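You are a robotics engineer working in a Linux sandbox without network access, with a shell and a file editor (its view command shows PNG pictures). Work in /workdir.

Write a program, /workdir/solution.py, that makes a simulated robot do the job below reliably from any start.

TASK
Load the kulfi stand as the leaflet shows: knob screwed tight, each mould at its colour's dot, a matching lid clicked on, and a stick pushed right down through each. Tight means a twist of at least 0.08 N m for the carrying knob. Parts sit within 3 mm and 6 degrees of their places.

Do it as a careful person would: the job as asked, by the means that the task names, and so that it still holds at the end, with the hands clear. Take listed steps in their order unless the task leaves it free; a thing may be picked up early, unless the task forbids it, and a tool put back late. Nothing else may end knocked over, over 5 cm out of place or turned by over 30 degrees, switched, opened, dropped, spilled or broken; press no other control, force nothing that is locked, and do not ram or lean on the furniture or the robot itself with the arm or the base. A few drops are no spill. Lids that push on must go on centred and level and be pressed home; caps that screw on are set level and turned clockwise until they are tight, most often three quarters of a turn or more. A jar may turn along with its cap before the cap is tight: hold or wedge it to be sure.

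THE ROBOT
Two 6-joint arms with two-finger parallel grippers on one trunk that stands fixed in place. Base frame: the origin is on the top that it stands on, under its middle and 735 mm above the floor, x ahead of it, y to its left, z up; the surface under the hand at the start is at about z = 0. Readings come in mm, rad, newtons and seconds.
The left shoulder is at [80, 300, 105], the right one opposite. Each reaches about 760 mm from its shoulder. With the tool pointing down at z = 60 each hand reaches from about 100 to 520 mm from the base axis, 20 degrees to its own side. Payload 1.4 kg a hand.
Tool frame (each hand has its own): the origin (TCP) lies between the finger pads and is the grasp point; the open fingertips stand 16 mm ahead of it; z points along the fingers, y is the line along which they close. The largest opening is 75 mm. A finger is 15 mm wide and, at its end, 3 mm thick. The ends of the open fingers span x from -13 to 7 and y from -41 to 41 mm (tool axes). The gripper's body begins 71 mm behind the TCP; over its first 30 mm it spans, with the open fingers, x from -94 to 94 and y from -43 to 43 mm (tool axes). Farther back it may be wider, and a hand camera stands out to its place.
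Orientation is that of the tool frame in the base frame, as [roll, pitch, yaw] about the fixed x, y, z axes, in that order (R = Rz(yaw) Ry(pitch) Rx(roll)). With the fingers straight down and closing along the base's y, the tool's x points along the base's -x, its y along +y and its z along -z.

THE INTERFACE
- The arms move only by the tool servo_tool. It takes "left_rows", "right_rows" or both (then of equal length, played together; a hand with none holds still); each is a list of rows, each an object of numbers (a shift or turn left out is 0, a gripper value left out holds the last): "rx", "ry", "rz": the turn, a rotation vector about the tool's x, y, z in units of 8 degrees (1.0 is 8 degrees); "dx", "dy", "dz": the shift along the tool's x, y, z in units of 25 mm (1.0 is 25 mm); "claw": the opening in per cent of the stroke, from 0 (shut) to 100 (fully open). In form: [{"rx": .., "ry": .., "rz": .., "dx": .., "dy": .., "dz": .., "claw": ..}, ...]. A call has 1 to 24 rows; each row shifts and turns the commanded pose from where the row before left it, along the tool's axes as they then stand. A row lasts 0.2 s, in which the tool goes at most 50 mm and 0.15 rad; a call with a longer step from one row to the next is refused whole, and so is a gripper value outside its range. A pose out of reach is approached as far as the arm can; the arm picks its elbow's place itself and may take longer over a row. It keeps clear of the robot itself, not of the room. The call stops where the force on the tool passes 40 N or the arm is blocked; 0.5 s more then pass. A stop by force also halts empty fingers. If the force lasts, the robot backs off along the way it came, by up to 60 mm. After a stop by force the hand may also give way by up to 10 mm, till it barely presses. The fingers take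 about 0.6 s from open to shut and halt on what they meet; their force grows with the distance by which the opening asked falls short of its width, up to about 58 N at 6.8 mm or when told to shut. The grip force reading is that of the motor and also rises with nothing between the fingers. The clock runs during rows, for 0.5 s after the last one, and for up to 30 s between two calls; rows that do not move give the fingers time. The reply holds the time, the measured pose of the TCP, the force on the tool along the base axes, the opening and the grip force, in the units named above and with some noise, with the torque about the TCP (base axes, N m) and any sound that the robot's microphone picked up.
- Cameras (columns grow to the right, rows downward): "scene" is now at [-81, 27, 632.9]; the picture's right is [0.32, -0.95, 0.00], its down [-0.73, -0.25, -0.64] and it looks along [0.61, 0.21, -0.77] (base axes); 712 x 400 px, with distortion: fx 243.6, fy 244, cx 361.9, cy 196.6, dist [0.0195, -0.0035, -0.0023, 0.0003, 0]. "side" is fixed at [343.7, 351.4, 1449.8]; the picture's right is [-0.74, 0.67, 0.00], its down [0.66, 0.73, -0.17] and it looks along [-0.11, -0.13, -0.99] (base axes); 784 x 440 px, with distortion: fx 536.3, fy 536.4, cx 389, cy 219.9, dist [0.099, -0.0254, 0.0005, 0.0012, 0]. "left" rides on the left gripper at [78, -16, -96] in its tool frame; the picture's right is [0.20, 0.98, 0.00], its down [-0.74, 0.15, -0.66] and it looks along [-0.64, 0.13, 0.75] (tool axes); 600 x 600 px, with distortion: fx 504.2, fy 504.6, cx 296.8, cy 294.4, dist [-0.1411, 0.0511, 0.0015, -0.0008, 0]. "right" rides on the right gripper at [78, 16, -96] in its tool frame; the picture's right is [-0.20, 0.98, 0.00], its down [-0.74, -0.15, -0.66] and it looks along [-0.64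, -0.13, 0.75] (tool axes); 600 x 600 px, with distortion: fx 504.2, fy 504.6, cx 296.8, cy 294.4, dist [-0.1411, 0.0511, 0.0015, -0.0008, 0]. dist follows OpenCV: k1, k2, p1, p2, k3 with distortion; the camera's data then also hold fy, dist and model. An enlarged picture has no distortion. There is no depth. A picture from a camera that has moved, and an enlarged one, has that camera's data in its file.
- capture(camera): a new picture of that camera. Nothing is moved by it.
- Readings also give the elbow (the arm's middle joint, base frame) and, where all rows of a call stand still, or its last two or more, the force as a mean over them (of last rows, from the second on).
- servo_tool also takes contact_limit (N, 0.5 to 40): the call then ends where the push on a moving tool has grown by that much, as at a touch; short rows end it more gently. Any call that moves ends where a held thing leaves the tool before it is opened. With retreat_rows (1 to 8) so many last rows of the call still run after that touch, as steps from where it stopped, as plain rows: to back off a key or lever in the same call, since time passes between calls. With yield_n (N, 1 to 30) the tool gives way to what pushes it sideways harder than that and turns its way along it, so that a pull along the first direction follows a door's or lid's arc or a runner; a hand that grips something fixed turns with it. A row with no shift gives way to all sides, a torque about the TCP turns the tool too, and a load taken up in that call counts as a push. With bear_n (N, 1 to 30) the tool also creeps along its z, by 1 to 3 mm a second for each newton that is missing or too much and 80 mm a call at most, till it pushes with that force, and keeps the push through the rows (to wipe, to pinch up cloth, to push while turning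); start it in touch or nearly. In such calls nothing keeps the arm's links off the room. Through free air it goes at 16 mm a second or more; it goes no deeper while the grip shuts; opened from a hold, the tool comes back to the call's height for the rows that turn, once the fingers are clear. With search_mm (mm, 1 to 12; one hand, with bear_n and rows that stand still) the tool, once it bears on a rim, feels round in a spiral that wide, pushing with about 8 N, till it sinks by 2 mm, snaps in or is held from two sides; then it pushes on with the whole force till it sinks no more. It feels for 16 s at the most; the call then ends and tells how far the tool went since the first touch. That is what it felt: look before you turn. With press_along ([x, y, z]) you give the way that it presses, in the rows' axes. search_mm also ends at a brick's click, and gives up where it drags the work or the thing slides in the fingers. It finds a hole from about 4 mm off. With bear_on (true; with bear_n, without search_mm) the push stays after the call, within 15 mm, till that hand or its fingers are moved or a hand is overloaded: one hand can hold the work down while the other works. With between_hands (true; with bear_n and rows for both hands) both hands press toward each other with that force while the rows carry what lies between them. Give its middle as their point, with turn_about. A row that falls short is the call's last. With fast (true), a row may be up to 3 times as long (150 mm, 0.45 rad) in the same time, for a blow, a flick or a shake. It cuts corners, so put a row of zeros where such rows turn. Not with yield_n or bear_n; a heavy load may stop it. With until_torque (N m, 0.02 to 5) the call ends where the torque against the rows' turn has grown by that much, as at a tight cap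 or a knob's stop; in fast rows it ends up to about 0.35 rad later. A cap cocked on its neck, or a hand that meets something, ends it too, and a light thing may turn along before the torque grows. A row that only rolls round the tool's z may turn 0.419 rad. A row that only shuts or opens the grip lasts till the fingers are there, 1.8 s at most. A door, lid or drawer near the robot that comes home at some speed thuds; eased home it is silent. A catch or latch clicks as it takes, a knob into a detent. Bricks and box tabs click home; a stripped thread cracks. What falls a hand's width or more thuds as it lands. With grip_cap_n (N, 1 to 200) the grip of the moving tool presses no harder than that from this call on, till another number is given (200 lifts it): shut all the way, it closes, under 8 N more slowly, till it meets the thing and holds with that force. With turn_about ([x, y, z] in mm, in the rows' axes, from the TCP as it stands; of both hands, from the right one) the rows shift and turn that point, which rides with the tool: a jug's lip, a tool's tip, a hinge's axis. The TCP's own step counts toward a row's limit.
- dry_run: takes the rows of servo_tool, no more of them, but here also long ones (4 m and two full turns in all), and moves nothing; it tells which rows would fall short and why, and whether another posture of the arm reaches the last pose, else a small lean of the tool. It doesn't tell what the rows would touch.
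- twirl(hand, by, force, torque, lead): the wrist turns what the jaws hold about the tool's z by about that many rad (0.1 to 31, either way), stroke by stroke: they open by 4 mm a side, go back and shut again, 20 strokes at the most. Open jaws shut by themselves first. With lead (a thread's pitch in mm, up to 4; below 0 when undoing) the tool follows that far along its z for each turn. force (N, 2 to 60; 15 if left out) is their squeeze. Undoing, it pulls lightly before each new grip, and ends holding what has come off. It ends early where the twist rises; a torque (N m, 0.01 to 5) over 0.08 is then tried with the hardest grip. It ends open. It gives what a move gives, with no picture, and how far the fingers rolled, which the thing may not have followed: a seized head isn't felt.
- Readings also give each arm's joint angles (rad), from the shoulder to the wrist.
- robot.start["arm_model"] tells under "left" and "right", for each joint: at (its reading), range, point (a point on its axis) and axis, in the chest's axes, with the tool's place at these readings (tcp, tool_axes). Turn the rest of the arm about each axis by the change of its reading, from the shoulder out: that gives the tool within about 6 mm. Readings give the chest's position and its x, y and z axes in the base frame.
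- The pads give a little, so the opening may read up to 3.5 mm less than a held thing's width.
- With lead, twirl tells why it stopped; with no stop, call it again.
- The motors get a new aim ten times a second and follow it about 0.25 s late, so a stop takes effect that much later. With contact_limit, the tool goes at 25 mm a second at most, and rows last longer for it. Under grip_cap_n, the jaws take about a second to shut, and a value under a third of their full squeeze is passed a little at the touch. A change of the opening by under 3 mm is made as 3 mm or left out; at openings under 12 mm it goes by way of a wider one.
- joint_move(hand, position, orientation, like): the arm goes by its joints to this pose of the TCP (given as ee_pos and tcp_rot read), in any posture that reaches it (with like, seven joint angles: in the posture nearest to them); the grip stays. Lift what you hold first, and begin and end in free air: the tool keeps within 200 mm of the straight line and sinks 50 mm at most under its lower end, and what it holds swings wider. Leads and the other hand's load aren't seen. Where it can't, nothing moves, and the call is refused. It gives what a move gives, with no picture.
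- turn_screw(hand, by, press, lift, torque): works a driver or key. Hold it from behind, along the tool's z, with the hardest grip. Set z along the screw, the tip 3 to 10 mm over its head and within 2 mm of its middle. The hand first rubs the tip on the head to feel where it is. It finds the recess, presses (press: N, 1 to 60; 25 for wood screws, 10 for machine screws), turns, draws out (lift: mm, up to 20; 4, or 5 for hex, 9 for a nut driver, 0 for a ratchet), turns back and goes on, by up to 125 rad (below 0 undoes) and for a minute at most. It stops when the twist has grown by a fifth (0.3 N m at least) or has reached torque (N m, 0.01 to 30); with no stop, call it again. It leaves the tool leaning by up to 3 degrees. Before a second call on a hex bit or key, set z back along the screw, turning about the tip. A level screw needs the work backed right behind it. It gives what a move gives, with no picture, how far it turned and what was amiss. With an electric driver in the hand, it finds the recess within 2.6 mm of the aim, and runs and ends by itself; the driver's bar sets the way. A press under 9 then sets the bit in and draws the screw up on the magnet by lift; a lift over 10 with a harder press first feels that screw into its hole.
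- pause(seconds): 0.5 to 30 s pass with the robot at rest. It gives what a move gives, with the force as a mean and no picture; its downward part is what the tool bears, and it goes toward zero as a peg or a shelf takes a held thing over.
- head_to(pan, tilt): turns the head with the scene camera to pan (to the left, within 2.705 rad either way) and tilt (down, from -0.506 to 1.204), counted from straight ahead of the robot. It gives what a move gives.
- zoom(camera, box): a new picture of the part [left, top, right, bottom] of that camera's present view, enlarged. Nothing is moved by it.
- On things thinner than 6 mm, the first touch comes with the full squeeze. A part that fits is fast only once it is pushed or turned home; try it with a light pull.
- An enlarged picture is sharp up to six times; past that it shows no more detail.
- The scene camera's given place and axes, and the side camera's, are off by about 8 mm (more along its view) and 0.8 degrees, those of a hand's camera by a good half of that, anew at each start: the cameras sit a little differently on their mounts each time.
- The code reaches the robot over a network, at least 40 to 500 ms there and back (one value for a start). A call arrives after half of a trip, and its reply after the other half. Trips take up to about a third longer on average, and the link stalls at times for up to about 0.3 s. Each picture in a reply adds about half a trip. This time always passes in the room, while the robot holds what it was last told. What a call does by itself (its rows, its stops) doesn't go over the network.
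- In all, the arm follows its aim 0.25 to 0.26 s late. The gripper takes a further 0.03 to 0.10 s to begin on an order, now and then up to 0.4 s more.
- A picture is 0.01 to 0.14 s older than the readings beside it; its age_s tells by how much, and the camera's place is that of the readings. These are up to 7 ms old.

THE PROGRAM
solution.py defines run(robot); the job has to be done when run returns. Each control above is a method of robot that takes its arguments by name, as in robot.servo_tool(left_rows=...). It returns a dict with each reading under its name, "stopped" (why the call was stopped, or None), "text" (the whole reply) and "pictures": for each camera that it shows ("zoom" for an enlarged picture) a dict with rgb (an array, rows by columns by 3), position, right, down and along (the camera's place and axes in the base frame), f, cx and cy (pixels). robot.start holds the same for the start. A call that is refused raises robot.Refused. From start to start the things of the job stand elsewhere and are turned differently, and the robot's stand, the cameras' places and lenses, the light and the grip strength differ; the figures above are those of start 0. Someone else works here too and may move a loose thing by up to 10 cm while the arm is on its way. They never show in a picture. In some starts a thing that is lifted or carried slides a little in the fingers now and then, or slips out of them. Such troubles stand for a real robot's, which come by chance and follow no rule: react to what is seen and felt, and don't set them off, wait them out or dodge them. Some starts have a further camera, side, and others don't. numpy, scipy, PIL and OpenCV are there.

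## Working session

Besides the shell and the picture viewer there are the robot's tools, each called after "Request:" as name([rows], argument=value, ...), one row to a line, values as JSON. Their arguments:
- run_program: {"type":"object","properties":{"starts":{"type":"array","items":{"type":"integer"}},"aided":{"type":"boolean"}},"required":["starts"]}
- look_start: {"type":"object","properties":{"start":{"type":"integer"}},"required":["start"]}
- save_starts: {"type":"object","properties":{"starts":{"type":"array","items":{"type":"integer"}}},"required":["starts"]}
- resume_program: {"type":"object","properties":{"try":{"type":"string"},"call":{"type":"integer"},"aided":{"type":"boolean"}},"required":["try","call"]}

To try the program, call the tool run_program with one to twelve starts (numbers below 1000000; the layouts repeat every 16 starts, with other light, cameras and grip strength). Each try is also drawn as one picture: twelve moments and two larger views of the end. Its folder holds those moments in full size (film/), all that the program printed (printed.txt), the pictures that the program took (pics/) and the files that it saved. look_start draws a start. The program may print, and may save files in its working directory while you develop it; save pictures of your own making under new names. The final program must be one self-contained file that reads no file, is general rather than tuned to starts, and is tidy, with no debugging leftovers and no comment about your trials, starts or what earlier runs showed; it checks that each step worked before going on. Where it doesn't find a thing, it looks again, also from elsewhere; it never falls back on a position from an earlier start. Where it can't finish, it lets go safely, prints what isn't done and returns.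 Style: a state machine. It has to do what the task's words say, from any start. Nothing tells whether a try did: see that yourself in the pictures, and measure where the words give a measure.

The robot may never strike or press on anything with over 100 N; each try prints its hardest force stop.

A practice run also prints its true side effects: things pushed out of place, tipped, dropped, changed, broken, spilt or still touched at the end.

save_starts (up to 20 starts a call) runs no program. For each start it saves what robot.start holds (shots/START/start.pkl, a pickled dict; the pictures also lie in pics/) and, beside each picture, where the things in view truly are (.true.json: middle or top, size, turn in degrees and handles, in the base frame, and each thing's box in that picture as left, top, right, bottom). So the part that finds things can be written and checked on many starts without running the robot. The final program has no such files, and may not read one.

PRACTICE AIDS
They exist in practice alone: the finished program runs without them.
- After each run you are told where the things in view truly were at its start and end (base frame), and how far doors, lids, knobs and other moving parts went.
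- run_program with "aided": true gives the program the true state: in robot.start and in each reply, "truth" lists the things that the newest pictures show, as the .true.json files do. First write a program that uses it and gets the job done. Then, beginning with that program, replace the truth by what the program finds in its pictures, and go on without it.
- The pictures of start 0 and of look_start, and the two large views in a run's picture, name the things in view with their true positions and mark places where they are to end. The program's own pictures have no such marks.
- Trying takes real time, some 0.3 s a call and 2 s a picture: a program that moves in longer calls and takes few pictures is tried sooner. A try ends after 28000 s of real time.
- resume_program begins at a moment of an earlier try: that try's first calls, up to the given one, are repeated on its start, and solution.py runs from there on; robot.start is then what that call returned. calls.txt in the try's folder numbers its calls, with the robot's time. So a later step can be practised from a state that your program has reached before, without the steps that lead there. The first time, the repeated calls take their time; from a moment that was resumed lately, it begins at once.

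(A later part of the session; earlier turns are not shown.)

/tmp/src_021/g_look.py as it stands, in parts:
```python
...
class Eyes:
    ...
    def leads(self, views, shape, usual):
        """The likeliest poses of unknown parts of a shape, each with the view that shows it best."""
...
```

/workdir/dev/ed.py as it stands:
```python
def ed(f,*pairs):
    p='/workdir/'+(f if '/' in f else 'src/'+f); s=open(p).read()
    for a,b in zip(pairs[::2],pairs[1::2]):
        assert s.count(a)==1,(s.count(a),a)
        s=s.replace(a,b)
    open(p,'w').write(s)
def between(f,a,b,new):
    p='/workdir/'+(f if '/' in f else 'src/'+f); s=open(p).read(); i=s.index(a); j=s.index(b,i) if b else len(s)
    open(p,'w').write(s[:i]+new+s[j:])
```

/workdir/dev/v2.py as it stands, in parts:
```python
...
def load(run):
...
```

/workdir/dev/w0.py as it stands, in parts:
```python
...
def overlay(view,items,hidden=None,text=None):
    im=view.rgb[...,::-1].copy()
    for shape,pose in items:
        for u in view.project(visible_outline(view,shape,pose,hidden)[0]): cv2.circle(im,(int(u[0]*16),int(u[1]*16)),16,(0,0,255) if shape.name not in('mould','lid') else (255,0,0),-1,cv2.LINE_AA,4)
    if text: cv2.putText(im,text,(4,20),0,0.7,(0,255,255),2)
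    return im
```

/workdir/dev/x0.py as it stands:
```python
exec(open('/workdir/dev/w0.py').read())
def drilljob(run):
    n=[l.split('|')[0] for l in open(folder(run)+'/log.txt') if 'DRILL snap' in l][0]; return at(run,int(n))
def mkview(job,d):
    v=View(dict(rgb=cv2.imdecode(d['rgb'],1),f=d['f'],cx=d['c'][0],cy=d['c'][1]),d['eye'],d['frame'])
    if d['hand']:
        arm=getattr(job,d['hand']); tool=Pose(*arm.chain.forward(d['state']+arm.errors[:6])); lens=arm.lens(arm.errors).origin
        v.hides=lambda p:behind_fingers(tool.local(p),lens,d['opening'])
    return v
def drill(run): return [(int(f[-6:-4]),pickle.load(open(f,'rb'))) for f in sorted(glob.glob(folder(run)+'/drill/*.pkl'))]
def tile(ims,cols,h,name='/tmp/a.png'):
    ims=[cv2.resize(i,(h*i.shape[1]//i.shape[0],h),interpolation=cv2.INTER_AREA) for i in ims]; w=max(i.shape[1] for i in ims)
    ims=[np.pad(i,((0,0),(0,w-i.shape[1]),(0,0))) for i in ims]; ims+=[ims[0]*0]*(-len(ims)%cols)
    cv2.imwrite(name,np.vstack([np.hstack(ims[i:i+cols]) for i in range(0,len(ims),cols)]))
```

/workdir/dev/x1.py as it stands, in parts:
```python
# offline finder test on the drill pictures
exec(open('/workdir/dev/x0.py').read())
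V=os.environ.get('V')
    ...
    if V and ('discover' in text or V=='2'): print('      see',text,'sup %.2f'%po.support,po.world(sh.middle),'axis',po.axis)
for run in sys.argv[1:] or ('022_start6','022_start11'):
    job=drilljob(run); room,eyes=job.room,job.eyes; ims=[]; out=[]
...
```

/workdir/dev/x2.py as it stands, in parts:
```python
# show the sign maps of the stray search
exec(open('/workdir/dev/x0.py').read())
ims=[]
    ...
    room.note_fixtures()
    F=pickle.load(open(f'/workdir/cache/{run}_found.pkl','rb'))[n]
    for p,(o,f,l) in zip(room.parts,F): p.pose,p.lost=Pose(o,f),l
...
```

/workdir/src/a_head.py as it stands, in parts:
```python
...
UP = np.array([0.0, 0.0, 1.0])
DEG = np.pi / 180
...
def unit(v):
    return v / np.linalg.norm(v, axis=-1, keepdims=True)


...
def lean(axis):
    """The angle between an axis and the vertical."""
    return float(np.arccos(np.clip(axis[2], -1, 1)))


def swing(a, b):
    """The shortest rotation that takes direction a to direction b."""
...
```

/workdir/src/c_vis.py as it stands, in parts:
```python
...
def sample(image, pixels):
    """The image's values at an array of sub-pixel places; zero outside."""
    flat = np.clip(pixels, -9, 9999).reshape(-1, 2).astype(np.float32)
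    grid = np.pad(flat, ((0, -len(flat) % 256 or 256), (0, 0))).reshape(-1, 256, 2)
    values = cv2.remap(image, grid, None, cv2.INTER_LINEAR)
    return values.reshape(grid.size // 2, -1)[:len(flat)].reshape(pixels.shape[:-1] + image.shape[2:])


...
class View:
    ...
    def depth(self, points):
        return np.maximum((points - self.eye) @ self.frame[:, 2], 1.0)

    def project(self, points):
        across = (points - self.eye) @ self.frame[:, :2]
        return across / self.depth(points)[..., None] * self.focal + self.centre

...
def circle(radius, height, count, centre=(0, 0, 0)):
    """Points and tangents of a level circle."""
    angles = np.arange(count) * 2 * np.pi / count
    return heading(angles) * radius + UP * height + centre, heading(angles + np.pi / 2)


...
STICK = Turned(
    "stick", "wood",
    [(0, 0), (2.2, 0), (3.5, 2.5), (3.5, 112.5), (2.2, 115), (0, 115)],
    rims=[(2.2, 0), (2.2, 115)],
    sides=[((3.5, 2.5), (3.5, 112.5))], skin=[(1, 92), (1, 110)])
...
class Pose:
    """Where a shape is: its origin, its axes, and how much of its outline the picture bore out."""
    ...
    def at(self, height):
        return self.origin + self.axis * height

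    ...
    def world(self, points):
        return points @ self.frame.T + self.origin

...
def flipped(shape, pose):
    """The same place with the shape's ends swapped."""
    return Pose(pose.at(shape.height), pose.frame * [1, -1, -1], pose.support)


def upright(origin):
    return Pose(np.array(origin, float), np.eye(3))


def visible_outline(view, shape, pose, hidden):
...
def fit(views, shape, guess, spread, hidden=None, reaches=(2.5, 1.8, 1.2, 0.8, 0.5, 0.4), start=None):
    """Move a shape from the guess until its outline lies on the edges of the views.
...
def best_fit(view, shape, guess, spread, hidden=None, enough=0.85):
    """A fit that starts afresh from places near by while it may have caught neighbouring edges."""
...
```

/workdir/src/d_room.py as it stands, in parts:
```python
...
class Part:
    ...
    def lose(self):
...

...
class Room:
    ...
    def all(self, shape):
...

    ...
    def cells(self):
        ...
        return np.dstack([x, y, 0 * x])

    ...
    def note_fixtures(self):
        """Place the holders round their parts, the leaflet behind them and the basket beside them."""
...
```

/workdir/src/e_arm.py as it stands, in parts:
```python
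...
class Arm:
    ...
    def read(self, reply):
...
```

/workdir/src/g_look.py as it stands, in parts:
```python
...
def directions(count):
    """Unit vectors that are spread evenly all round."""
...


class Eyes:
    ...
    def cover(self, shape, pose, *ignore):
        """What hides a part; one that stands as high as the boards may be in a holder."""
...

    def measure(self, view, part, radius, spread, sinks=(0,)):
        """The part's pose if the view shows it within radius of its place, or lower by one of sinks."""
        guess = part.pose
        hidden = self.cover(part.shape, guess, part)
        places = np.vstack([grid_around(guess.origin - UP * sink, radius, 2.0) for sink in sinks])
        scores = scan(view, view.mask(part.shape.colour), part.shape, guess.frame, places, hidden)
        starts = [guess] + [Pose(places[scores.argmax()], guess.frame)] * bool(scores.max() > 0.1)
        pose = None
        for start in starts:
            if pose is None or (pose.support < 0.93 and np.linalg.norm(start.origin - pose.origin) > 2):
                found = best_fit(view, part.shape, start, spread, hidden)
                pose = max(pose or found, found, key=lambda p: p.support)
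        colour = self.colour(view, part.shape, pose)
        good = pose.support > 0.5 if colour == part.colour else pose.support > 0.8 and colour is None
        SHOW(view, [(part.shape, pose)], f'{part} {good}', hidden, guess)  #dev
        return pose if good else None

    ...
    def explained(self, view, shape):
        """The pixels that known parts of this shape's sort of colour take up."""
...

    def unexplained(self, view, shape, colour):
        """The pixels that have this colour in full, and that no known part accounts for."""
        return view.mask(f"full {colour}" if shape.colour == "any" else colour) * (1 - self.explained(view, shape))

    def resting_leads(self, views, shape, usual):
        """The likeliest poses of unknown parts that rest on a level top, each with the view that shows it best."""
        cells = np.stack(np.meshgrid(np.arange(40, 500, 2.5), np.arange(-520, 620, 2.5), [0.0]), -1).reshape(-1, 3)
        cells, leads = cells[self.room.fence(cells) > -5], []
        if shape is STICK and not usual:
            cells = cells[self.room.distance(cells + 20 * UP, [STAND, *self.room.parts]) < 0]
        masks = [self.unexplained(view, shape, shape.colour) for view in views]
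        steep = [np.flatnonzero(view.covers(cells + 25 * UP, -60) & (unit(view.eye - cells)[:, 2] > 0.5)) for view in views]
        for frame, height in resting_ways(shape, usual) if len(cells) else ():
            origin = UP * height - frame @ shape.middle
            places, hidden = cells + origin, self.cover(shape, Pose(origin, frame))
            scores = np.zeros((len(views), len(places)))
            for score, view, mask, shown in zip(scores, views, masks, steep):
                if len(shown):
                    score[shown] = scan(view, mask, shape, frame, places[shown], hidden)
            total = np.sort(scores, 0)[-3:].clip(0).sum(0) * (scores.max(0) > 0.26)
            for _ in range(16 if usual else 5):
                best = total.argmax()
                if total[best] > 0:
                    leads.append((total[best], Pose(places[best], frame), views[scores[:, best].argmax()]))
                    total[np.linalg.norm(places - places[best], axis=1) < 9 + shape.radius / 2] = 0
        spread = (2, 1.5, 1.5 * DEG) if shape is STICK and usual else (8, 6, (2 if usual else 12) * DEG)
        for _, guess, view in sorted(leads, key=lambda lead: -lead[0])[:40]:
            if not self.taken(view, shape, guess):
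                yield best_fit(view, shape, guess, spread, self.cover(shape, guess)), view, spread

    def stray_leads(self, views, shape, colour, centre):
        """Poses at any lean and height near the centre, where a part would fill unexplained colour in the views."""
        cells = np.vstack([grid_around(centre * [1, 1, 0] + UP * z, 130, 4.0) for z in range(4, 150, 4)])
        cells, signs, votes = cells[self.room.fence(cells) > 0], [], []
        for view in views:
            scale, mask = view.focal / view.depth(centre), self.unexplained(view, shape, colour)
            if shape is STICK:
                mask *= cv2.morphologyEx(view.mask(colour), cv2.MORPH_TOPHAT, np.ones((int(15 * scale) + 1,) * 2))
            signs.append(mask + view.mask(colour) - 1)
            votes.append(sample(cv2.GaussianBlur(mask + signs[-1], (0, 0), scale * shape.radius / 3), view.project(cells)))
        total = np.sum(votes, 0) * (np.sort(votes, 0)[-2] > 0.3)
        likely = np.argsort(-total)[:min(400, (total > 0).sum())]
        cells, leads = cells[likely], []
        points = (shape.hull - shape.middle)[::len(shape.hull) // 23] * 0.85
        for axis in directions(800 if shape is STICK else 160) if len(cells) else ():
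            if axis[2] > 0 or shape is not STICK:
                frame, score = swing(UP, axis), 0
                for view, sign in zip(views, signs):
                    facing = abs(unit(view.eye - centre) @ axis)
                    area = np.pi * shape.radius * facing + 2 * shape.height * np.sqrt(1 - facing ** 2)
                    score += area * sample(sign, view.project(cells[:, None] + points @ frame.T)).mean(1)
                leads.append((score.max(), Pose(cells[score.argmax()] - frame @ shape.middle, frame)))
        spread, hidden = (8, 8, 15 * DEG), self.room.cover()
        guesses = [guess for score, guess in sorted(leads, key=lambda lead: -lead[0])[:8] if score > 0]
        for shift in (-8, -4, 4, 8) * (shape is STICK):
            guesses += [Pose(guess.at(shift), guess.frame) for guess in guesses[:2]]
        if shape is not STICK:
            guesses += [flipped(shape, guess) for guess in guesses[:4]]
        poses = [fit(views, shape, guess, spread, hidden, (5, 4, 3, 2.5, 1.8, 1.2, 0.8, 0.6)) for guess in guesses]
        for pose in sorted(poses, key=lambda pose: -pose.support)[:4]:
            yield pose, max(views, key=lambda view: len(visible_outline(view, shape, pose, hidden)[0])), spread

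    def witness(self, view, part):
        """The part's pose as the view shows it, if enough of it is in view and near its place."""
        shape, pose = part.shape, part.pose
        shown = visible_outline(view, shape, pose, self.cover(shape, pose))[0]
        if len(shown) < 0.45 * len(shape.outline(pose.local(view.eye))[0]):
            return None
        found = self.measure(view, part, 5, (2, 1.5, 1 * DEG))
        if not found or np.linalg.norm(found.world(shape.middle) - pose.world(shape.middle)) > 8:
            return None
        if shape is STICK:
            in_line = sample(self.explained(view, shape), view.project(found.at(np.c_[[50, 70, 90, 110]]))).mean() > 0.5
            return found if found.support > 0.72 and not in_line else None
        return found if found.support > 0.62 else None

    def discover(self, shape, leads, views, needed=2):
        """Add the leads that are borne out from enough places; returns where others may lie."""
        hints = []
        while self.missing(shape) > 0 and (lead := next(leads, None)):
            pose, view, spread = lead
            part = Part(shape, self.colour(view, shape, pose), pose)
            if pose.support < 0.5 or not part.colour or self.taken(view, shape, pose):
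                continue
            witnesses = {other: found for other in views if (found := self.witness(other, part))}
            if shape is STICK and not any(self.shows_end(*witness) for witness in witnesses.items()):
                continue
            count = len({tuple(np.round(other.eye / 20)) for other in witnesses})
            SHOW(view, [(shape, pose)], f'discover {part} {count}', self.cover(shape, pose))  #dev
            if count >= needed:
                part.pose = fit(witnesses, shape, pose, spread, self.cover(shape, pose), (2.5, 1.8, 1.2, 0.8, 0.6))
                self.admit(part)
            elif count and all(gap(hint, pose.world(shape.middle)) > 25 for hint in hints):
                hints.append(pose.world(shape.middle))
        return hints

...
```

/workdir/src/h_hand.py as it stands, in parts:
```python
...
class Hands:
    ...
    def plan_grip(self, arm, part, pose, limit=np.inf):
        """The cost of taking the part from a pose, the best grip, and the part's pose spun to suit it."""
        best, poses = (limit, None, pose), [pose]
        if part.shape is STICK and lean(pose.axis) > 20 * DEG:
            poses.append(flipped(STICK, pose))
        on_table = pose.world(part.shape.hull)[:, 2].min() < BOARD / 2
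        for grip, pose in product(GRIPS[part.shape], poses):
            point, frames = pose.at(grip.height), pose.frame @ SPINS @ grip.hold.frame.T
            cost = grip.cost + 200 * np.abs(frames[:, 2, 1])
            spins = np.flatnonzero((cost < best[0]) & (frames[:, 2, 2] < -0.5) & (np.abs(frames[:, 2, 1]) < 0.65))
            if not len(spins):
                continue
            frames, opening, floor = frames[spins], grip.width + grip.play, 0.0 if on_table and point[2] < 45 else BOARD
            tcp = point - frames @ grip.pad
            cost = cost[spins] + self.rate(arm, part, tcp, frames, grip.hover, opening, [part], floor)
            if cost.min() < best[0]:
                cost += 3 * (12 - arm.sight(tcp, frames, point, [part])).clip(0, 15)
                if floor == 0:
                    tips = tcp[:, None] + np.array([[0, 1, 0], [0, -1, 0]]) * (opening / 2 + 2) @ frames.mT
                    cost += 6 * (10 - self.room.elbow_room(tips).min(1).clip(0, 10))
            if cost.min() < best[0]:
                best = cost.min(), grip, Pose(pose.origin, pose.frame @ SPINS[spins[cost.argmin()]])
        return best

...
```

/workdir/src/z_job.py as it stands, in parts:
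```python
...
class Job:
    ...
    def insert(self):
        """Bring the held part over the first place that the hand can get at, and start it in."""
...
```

View /tmp/a.png

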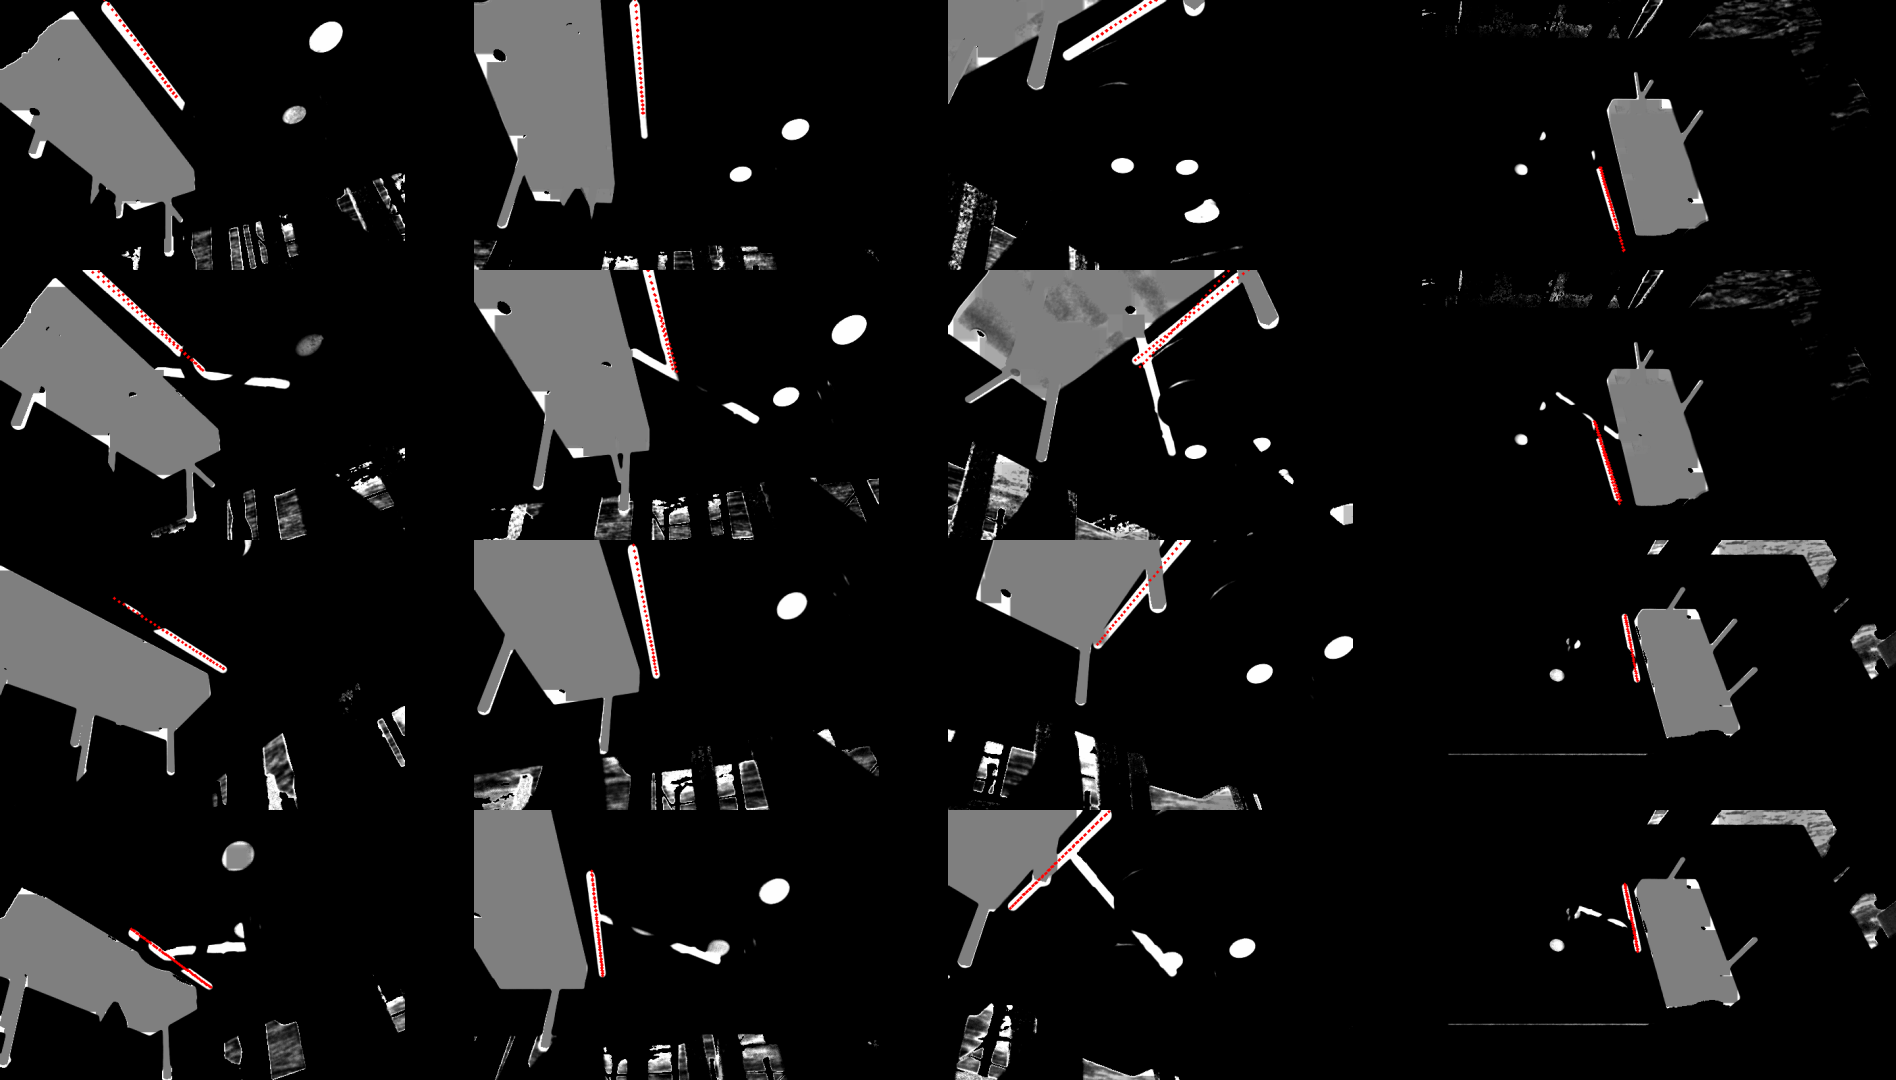

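```bash
cd /workdir && cat > /tmp/e1.py <<'EOF'
import sys; sys.path.insert(0,'/workdir/dev')
from ed import *
between('g_look.py', '        cells, leads = cells[likely], []', '    def witness(self', '''        cells, leads = cells[likely], []
        points = (shape.hull - shape.middle)[::len(shape.hull) // 23] * 0.9

        def filling(middles, frame):
            score = 0
            for view, sign in zip(views, signs):
                facing = abs(unit(view.eye - centre) @ frame[:, 2])
                area = np.pi * shape.radius * facing + 2 * shape.height * np.sqrt(1 - facing ** 2)
                score += area * sample(sign, view.project(middles[..., None, :] + points @ frame.T)).mean(-1)
            return score

        for axis in directions(800 if shape is STICK else 160) if len(cells) else ():
            if axis[2] > 0 or shape is not STICK:
                frame = swing(UP, axis)
                scores = filling(cells, frame)
                leads.append((scores.max(), Pose(cells[scores.argmax()] - frame @ shape.middle, frame)))
        spread, hidden = (8, 8, 15 * DEG), self.room.cover()
        guesses = [guess for score, guess in sorted(leads, key=lambda lead: -lead[0])[:8] if score > 0]
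        for shift in (-8, -4, 4, 8) * (shape is STICK):
            guesses += [Pose(guess.at(shift), guess.frame) for guess in guesses[:2]]
        if shape is not STICK:
            guesses += [flipped(shape, guess) for guess in guesses[:4]]
        poses = [fit(views, shape, guess, spread, hidden, (5, 4, 3, 2.5, 1.8, 1.2, 0.8, 0.6)) for guess in guesses]
        poses.sort(key=lambda pose: -filling(pose.world(shape.middle), pose.frame) * (pose.support + (shape is STICK)))
        for pose in poses[:4]:
            if pose.support > 0.25:
                yield pose, max(views, key=lambda view: len(visible_outline(view, shape, pose, hidden)[0])), spread

''')
ed('g_look.py','''                yield best_fit(view, shape, guess, spread, self.cover(shape, guess)), view, spread
''','''                pose = best_fit(view, shape, guess, spread, self.cover(shape, guess))
                if pose.support > 0.5:
                    yield pose, view, spread
''','if pose.support < 0.5 or not part.colour or','if not part.colour or')
EOF
python3 /tmp/e1.py; (timeout 560 python3 dev/x1.py 022_start11 > /tmp/x11.txt 2>&1 &) ; timeout 560 python3 dev/x1.py 022_start6 2>&1 | sed 's/array//g; s/022_start//' | cut -c1-200; sleep 30;  sed 's/array//g; s/022_start//' /tmp/x11.txt | cut -c1-200
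```

```text
6 0 stick cpu 9 [('stick', ([ 317., -308.,   44.]), 89, 0.69)] truth [([319.0, -305.0, 45.0], 90)]
6 1 stick cpu 1 [('stick', ([ 295., -287.,   69.]), 0, 0.47)] truth [([298.0, -285.0, 70.0], 0)]
6 2 stick cpu 1 [('stick', ([ 250., -335.,   70.]), 1, 0.48)] truth [([251.0, -334.0, 70.0], 3)]
6 3 knob cpu 2 [('knob', ([314., -30.,  30.]), 0, 0.57)] truth [([316.0, -30.0, 29.0], 0)]
6 4 green lid cpu 1 [('green lid', ([301., 239.,  21.]), 1, 0.85)] truth []
6 5 orange lid cpu 1 [('orange lid', ([235.,  50.,  12.]), 1, 0.69)] truth [([238.0, 48.0, 9.0], 0)]
6 6 pink lid cpu 1 [('pink lid', ([318., 118.,   9.]), 1, 0.74)] truth []
6 9 orange lid cpu 1 [('orange lid', ([170., 213.,  24.]), 1, 0.55)] truth []
6 10 stick cpu 13 NONE truth [([206.0, -243.0, 15.0], 90)]
6 11 stick cpu 14 NONE truth [([254.0, -222.0, 43.0], 60)]
6 13 green mould cpu 15 [('green mould', ([320., 425.,  58.]), 19, 0.66)] truth [([320.0, 424.0, 58.0], 17)]
6 14 pink mould cpu 12 [('pink mould', ([344., 345.,  56.]), 27, 0.61)] truth [([344.0, 345.0, 57.0], 25)]
6 15 pink mould cpu 11 [('pink mould', ([312., 505.,  56.]), 2, 0.63)] truth [([311.0, 504.0, 57.0], 0)]
6 16 green mould cpu 9 [('green mould', ([343., 148.,  16.]), 85, 0.73)] truth [([345.0, 148.0, 16.0], 83)]
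6 17 orange mould cpu 17 [('orange mould', ([259., 436.,  54.]), 85, 0.68)] truth [([259.0, 434.0, 54.0], 83)]
11 0 stick cpu 15 NONE truth [([334.0, -303.0, 15.0], 90)]
11 1 stick cpu 17 NONE truth [([312.0, -252.0, 47.0], 55), ([334.0, -304.0, 15.0], 90)]
11 2 stick cpu 17 [('stick', ([ 339., -330.,   71.]), 2, 0.81)] truth [([345.0, -332.0, 69.0], 6)]
11 3 knob cpu 8 [('knob', ([ 350., -107.,   29.]), 0, 0.69)] truth [([352.0, -106.0, 29.0], 0)]
11 4 orange lid cpu 14 [('orange lid', ([168., 197.,  24.]), 1, 0.66)] truth []
11 5 green lid cpu 7 [('green lid', ([350., 200.,  21.]), 1, 0.81)] truth []
11 8 orange lid cpu 8 [('orange lid', ([381., 196.,  20.]), 142, 0.72)] truth [([388.0, 196.0, 25.0], 37)]
11 9 pink lid cpu 5 [('pink lid', ([303., 123.,   9.]), 1, 0.79)] truth []
11 10 stick cpu 20 [('stick', ([ 278., -336.,   70.]), 4, 0.59)] truth [([280.0, -333.0, 70.0], 4)]
11 11 stick cpu 20 NONE truth [([281.0, -332.0, 69.0], 6), ([183.0, -192.0, 19.0], 106)]
```

```bash
cd /workdir && V=2 ONLY="10" timeout 500 python3 dev/x1.py 022_start6 2>&1 | cut -c1-160 | head -30;  V=2 ONLY="0" timeout 500 python3 dev/x1.py 022_start11 2>&1 | cut -c1-160 | head -30
```

```text
      see stick False sup 0.51 [ 441.23 -233.53   69.19] axis [-0.   -0.01  1.  ]
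      see stick False sup 0.00 [ 445.2 -234.4   69.5] axis [-0.   -0.01  1.  ]
      see stick False sup 0.01 [ 445.07 -234.59   69.5 ] axis [-0.   -0.01  1.  ]
      see stick False sup 0.02 [ 445.08 -234.57   69.5 ] axis [-0.   -0.01  1.  ]
      see stick True sup 0.51 [ 199.52 -245.67   14.71] axis [ 1.    0.08 -0.02]
      see stick True sup 0.56 [ 204.22 -244.16   15.06] axis [ 1.    0.08 -0.02]
      see stick True sup 0.93 [ 203.48 -244.84   15.12] axis [ 1.    0.09 -0.02]
      see stick False sup 0.55 [ 204.04 -243.04   14.64] axis [ 1.    0.06 -0.02]
      see stick False sup 0.55 [ 203.96 -243.18   14.56] axis [ 1.    0.06 -0.02]
      see discover stick 1 sup 0.36 [ 203.49 -244.8    14.9 ] axis [ 1.    0.1  -0.02]
      see stick True sup 0.51 [ 199.53 -245.66   14.72] axis [ 1.    0.08 -0.02]
      see stick True sup 0.56 [ 204.24 -244.15   15.06] axis [ 1.    0.08 -0.02]
      see stick True sup 0.93 [ 203.48 -244.83   15.12] axis [ 1.    0.09 -0.02]
      see stick False sup 0.55 [ 204.03 -243.01   14.63] axis [ 1.    0.06 -0.02]
      see stick False sup 0.55 [ 203.96 -243.18   14.56] axis [ 1.    0.06 -0.02]
      see discover stick 1 sup 0.36 [ 203.48 -244.79   14.9 ] axis [ 1.    0.1  -0.02]
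      see stick True sup 0.51 [ 199.53 -245.67   14.7 ] axis [ 1.    0.08 -0.02]
      see stick True sup 0.56 [ 204.25 -244.15   15.05] axis [ 1.    0.08 -0.02]
      see stick True sup 0.93 [ 203.48 -244.83   15.11] axis [ 1.    0.09 -0.02]
      see stick False sup 0.56 [ 204.04 -243.04   14.62] axis [ 1.    0.06 -0.02]
      see stick False sup 0.56 [ 203.96 -243.19   14.55] axis [ 1.    0.06 -0.02]
      see discover stick 1 sup 0.36 [ 203.5  -244.8    14.89] axis [ 1.    0.1  -0.02]
      see stick True sup 0.51 [ 199.53 -245.64   14.78] axis [ 1.    0.08 -0.02]
      see stick True sup 0.56 [ 204.22 -244.15   15.12] axis [ 1.    0.08 -0.02]
      see stick True sup 0.93 [ 203.44 -244.86   15.18] axis [ 1.    0.09 -0.02]
      see stick False sup 0.54 [ 203.99 -242.99   14.67] axis [ 1.    0.06 -0.02]
      see stick False sup 0.56 [ 203.94 -243.11   14.62] axis [ 1.    0.06 -0.02]
      see discover stick 1 sup 0.36 [ 203.47 -244.82   14.97] axis [ 1.    0.1  -0.02]
      see stick False sup 0.19 [ 289.12 -357.6    46.1 ] axis [-0.87  0.49  0.  ]
      see stick False sup 0.17 [ 289.32 -357.37   46.09] axis [-0.88  0.48  0.  ]
      see stick False sup 0.39 [ 320.33 -409.69   69.5 ] axis [0. 0. 1.]
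      see stick True sup 0.51 [ 333.14 -307.71   13.88] axis [ 1.   -0.04  0.01]
      see stick True sup 0.52 [ 333.84 -307.17   13.64] axis [ 1.   -0.05  0.01]
      see stick True sup 0.68 [ 333.3  -304.33   12.94] axis [ 1.   -0.06  0.01]
      see stick True sup 0.67 [ 333.27 -304.41   12.94] axis [ 1.   -0.06  0.01]
      see stick True sup 0.51 [ 338.02 -308.31   11.99] axis [1.   0.02 0.09]
      see stick False sup 0.48 [ 337.73 -307.62   11.42] axis [ 1.   -0.04  0.08]
      see stick True sup 0.71 [ 332.88 -305.09   11.1 ] axis [ 1.   -0.03  0.08]
      see stick True sup 0.73 [ 332.21 -305.15   10.88] axis [ 1.   -0.03  0.08]
      see discover stick 1 sup 0.34 [ 337.58 -306.96   11.44] axis [ 1.   -0.02  0.09]
      see stick False sup 0.45 [ 340.47 -307.61   15.22] axis [-1.    0.06  0.03]
      see stick False sup 0.50 [ 334.13 -307.04   15.07] axis [-1.    0.05  0.03]
      see stick True sup 0.71 [ 334.65 -304.18   14.06] axis [-1.    0.08  0.03]
      see stick True sup 0.61 [ 334.49 -303.81   13.91] axis [-1.    0.07  0.03]
      see stick False sup 0.45 [ 340.57 -307.63   15.18] axis [-1.    0.07  0.03]
      see stick False sup 0.50 [ 334.14 -307.04   15.04] axis [-1.    0.05  0.03]
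      see stick True sup 0.72 [ 334.78 -304.17   14.03] axis [-1.    0.08  0.03]
      see stick True sup 0.61 [ 334.58 -303.83   13.87] axis [-1.    0.07  0.03]
      see discover stick 1 sup 0.32 [ 340.28 -306.53   14.75] axis [-1.    0.04  0.03]
      see stick False sup 0.46 [ 309.87 -316.34   43.91] axis [1.   0.04 0.04]
      see stick False sup 0.20 [ 311.57 -316.59   43.91] axis [ 1.   -0.09  0.04]
      see stick True sup 0.62 [ 309.92 -316.77   44.02] axis [ 1.   -0.07  0.04]
      see stick False sup 0.30 [ 310.22 -310.65   44.22] axis [ 1.   -0.05  0.04]
      see stick False sup 0.27 [ 310.14 -310.82   44.24] axis [ 1.   -0.06  0.04]
      see stick False sup 0.14 [ 319.16 -319.66   45.27] axis [ 1.   -0.07  0.02]
      see stick False sup 0.43 [ 316.7  -318.49   45.29] axis [1.   0.01 0.02]
      see stick True sup 0.59 [ 322.75 -317.9    45.13] axis [ 1.   -0.06  0.02]
      see stick False sup 0.31 [ 322.81 -310.94   44.97] axis [ 1.   -0.07  0.02]
      see stick False sup 0.25 [ 317.29 -318.01   45.5 ] axis [ 1.   -0.08  0.02]
      see stick False sup 0.44 [ 319.24 -315.88   44.37] axis [-1.   -0.01 -0.  ]
```

```bash
cd /workdir && cat > dev/x3.py <<'EOF'
exec(open('/workdir/dev/x0.py').read())
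ims=[]
for run,n in (('022_start6',10),('022_start11',0)):
    job=drilljob(run); D=dict(drill(run)); d=D[n]; room,eyes=job.room,job.eyes
    if run=='022_start6': room.all(STICK)[5].pose=upright((154.5,-288,12))
    room.note_fixtures()
    F=pickle.load(open(f'/workdir/cache/{run}_found.pkl','rb'))[n]
    for p,(o,f,l) in zip(room.parts,F): p.pose,p.lost=Pose(o,f),l
    vs=[mkview(job,v) for v in d['near']+d['over']]; centre=d['place']
    pose=next(eyes.stray_leads(vs,STICK,'wood',centre))[0]
    for v in vs[:4]:
        p=best_fit(v,STICK,pose,(2,1.5,DEG),room.cover()); u=v.project(p.at(70)).astype(int).clip(45,9999)
        im=cv2.resize(v.rgb[u[1]-45:u[1]+45,u[0]-45:u[0]+45,::-1],None,fx=5,fy=5,interpolation=cv2.INTER_CUBIC)
        for q in (v.project(visible_outline(v,STICK,p,room.cover())[0])-(u-45)+0.5)*5: cv2.circle(im,(int(q[0]),int(q[1])),2,(0,0,255),-1)
        cv2.putText(im,'%.2f'%p.support,(4,20),0,0.7,(0,255,255),2); ims.append(im)
tile(ims,4,400)
EOF
python3 dev/x3.py
```

```text
(no output)
```

View /tmp/a.png

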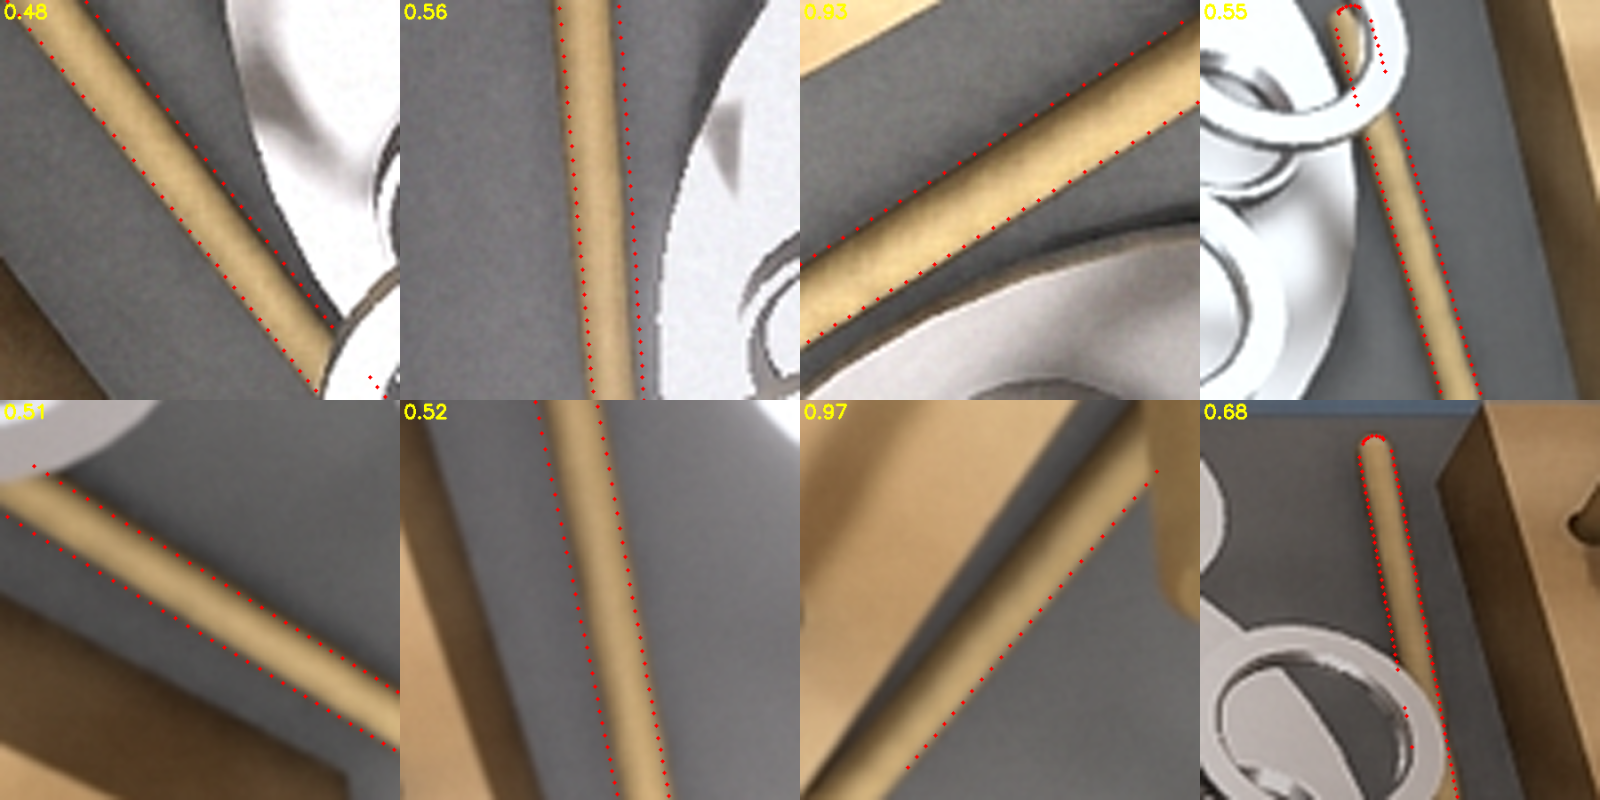

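```bash
cd /workdir && cat > /tmp/e1.py <<'EOF'
import sys; sys.path.insert(0,'/workdir/dev')
from ed import *
between('g_look.py', '    def unexplained(self', '    def resting_leads', '''    def unexplained(self, view, shape, colour, near=None):
        """The pixels that have this colour in full, and that no known part accounts for.

        Given a point that it is near, wood counts only where it is as thin as a stick.
        """
        mask = view.mask(f"full {colour}" if shape.colour == "any" else colour)
        if shape is STICK and near is not None:
            width = int(15 * view.focal / max(view.depth(near), 80)) + 1
            mask = cv2.morphologyEx(mask, cv2.MORPH_TOPHAT, np.ones((width, width)))
        return mask * (1 - self.explained(view, shape))

''')
ed('g_look.py','''self.unexplained(view, shape, colour)
            if shape is STICK:
                mask *= cv2.morphologyEx(view.mask(colour), cv2.MORPH_TOPHAT, np.ones((int(15 * scale) + 1,) * 2))
''','''self.unexplained(view, shape, colour, centre)
''','''            in_line = sample(self.explained(view, shape), view.project(found.at(np.c_[[50, 70, 90, 110]]))).mean() > 0.5
            return found if found.support > 0.72 and not in_line else None
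''','''            core = view.project(found.at(np.c_[10:111:10]))
            if fallen(found) and sample(self.unexplained(view, shape, "wood", found.origin), core).mean() > 0.55:
                return found
            return found if found.support > 0.72 and sample(self.explained(view, shape), core[4:]).mean() < 0.55 else None
''','''        good = pose.support > 0.5 if colour == part.colour else pose.support > 0.8 and colour is None
''','''        enough = 0.38 if part.shape is STICK and fallen(pose) else 0.5
        good = pose.support > enough if colour == part.colour else pose.support > 0.8 and colour is None
''')
ed('c_vis.py','''def upright(origin):''','''def fallen(pose):
    return lean(pose.axis) > 20 * DEG


def upright(origin):''')
ed('h_hand.py','if part.shape is STICK and lean(pose.axis) > 20 * DEG:','if part.shape is STICK and fallen(pose):')
EOF
python3 /tmp/e1.py; (timeout 560 python3 dev/x1.py 022_start11 > /tmp/x11.txt 2>&1 &) ; timeout 560 python3 dev/x1.py 022_start6 2>&1 | sed 's/array//g; s/022_start//' | cut -c1-200 | grep -v "lid\|knob"; sleep 45;  sed 's/array//g; s/022_start//' /tmp/x11.txt | cut -c1-240| grep -v "knob"
```

```text
6 0 stick cpu 9 [('stick', ([ 317., -308.,   44.]), 89, 0.69)] truth [([319.0, -305.0, 45.0], 90)]
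6 1 stick cpu 1 [('stick', ([ 295., -287.,   69.]), 0, 0.47)] truth [([298.0, -285.0, 70.0], 0)]
6 2 stick cpu 1 [('stick', ([ 250., -335.,   70.]), 1, 0.48)] truth [([251.0, -334.0, 70.0], 3)]
6 10 stick cpu 5 [('stick', ([ 203., -245.,   16.]), 91, 0.52)] truth [([206.0, -243.0, 15.0], 90)]
6 11 stick cpu 15 NONE truth [([254.0, -222.0, 43.0], 60)]
6 13 green mould cpu 16 [('green mould', ([320., 425.,  58.]), 19, 0.66)] truth [([320.0, 424.0, 58.0], 17)]
6 14 pink mould cpu 12 [('pink mould', ([344., 345.,  56.]), 27, 0.61)] truth [([344.0, 345.0, 57.0], 25)]
6 15 pink mould cpu 12 [('pink mould', ([312., 505.,  56.]), 2, 0.63)] truth [([311.0, 504.0, 57.0], 0)]
6 16 green mould cpu 9 [('green mould', ([343., 148.,  16.]), 85, 0.73)] truth [([345.0, 148.0, 16.0], 83)]
6 17 orange mould cpu 17 [('orange mould', ([259., 436.,  54.]), 85, 0.68)] truth [([259.0, 434.0, 54.0], 83)]
11 0 stick cpu 5 [('stick', ([ 332., -305.,   15.]), 90, 0.4)] truth [([334.0, -303.0, 15.0], 90)]
11 1 stick cpu 5 [('stick', ([ 306., -232.,   62.]), 39, 0.55)] truth [([312.0, -252.0, 47.0], 55), ([334.0, -304.0, 15.0], 90)]
11 2 stick cpu 1 [('stick', ([ 339., -330.,   71.]), 2, 0.81)] truth [([345.0, -332.0, 69.0], 6)]
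11 4 orange lid cpu 1 [('orange lid', ([168., 197.,  24.]), 1, 0.66)] truth []
11 5 green lid cpu 1 [('green lid', ([350., 200.,  21.]), 1, 0.81)] truth []
11 8 orange lid cpu 3 [('orange lid', ([381., 196.,  20.]), 142, 0.72)] truth [([388.0, 196.0, 25.0], 37)]
11 9 pink lid cpu 1 [('pink lid', ([303., 123.,   9.]), 1, 0.79)] truth []
11 10 stick cpu 1 [('stick', ([ 278., -336.,   70.]), 4, 0.59)] truth [([280.0, -333.0, 70.0], 4)]
11 11 stick cpu 21 NONE truth [([281.0, -332.0, 69.0], 6), ([183.0, -192.0, 19.0], 106)]
11 12 stick cpu 14 [('stick', ([ 181., -193.,   18.]), 74, 0.86)] truth [([298.0, -217.0, 66.0], 90)]
11 13 pink mould cpu 11 [('pink mould', ([223., 125.,  25.]), 73, 0.72)] truth [([227.0, 125.0, 24.0], 73)]
11 14 orange mould cpu 21 [('orange mould', ([184., 364.,  60.]), 3, 0.53)] truth [([189.0, 366.0, 57.0], 0)]
11 15 green mould cpu 11 [('green mould', ([384., 238.,  35.]), 74, 0.6)] truth [([388.0, 239.0, 36.0], 73)]
11 16 green mould cpu 8 [('green mould', ([274.,  16.,  19.]), 82, 0.77)] truth [([278.0, 16.0, 16.0], 83)]
11 17 pink mould cpu 19 NONE truth [([369.0, 281.0, 28.0], 83), ([369.0, 227.0, 28.0], 83)]
```

```bash
cd /workdir && cat > dev/x3.py <<'EOF'
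exec(open('/workdir/dev/x0.py').read())
ims=[]
def SHOW(view,items,text,hidden=None,guess=None):
    sh,po=items[0]; print('      see',text,'sup %.2f'%po.support,po.world(sh.middle),'axis',po.axis)
for run,n in (('022_start6',11),('022_start11',1),('022_start11',12)):
    job=drilljob(run); D=dict(drill(run)); d=D[n]; room,eyes=job.room,job.eyes
    if run=='022_start6': room.all(STICK)[5].pose=upright((154.5,-288,12))
    room.note_fixtures()
    F=pickle.load(open(f'/workdir/cache/{run}_found.pkl','rb'))[n]
    for p,(o,f,l) in zip(room.parts,F): p.pose,p.lost=Pose(o,f),l
    room.parts[d['part']].lose()
    vs=[mkview(job,v) for v in d['near']+d['over']]; centre=d['place']
    L=[l[0] for l in eyes.stray_leads(vs,STICK,'wood',centre)]; print([(t['centre'],t['tilt']) for t in d['truth']],[(p.world(STICK.middle).round(),p.axis.round(2),round(p.support,2)) for p in L])
    if L: [eyes.witness(v,Part(STICK,'wood',L[0])) for v in vs[:5]]
    for v in vs[:4]:
        im=overlay(v,[(STICK,p) for p in L[:1]],room.cover()); u=v.project(np.array(d['truth'][0]['centre'])).astype(int).clip(150,450); ims.append(im[u[1]-150:u[1]+150,u[0]-150:u[0]+150])
tile(ims,4,400)
EOF
python3 dev/x3.py
```

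```text
[([254.0, -222.0, 43.0], 60)] [(array([ 246., -265.,    8.]), array([-0.12,  0.62,  0.78]), 0.44), (array([ 320., -341.,   46.]), array([-0.7 ,  0.41,  0.59]), 0.3), (array([ 321., -341.,   46.]), array([-0.61,  0.4 ,  0.68]), 0.3)]
[([312.0, -252.0, 47.0], 55), ([334.0, -304.0, 15.0], 90)] [(array([ 308., -229.,   62.]), array([-0.65,  0.06,  0.76]), 0.42), (array([ 307., -230.,   62.]), array([-0.59,  0.22,  0.78]), 0.39), (array([ 307., -231.,   62.]), array([-0.58,  0.24,  0.78]), 0.38), (array([ 307., -231.,   62.]), array([-0.58,  0.25,  0.78]), 0.39)]
      see stick False sup 0.29 [ 307.96 -229.02   61.51] axis [-0.65 -0.04  0.76]
      see stick True sup 0.64 [ 308.37 -229.19   61.71] axis [-0.59  0.21  0.78]
      see stick False sup 0.26 [ 308.75 -228.08   62.28] axis [-0.66  0.03  0.75]
      see stick True sup 0.57 [ 307.8  -228.86   61.41] axis [-0.65  0.03  0.76]
      see stick True sup 0.57 [ 307.77 -228.91   61.41] axis [-0.65  0.04  0.76]
[([298.0, -217.0, 66.0], 90)] [(array([ 181., -193.,   18.]), array([ 0.96, -0.02,  0.27]), 0.8), (array([ 181., -193.,   18.]), array([ 0.96, -0.02,  0.27]), 0.8), (array([ 181., -193.,   18.]), array([ 0.96, -0.02,  0.27]), 0.79), (array([ 181., -193.,   18.]), array([ 0.96, -0.02,  0.28]), 0.79)]
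      see stick True sup 0.72 [ 181.21 -193.41   17.78] axis [ 0.96 -0.02  0.27]
      see stick True sup 0.90 [ 180.76 -193.42   17.81] axis [ 0.96 -0.02  0.28]
      see stick True sup 0.89 [ 180.8  -193.48   17.82] axis [ 0.96 -0.02  0.28]
```

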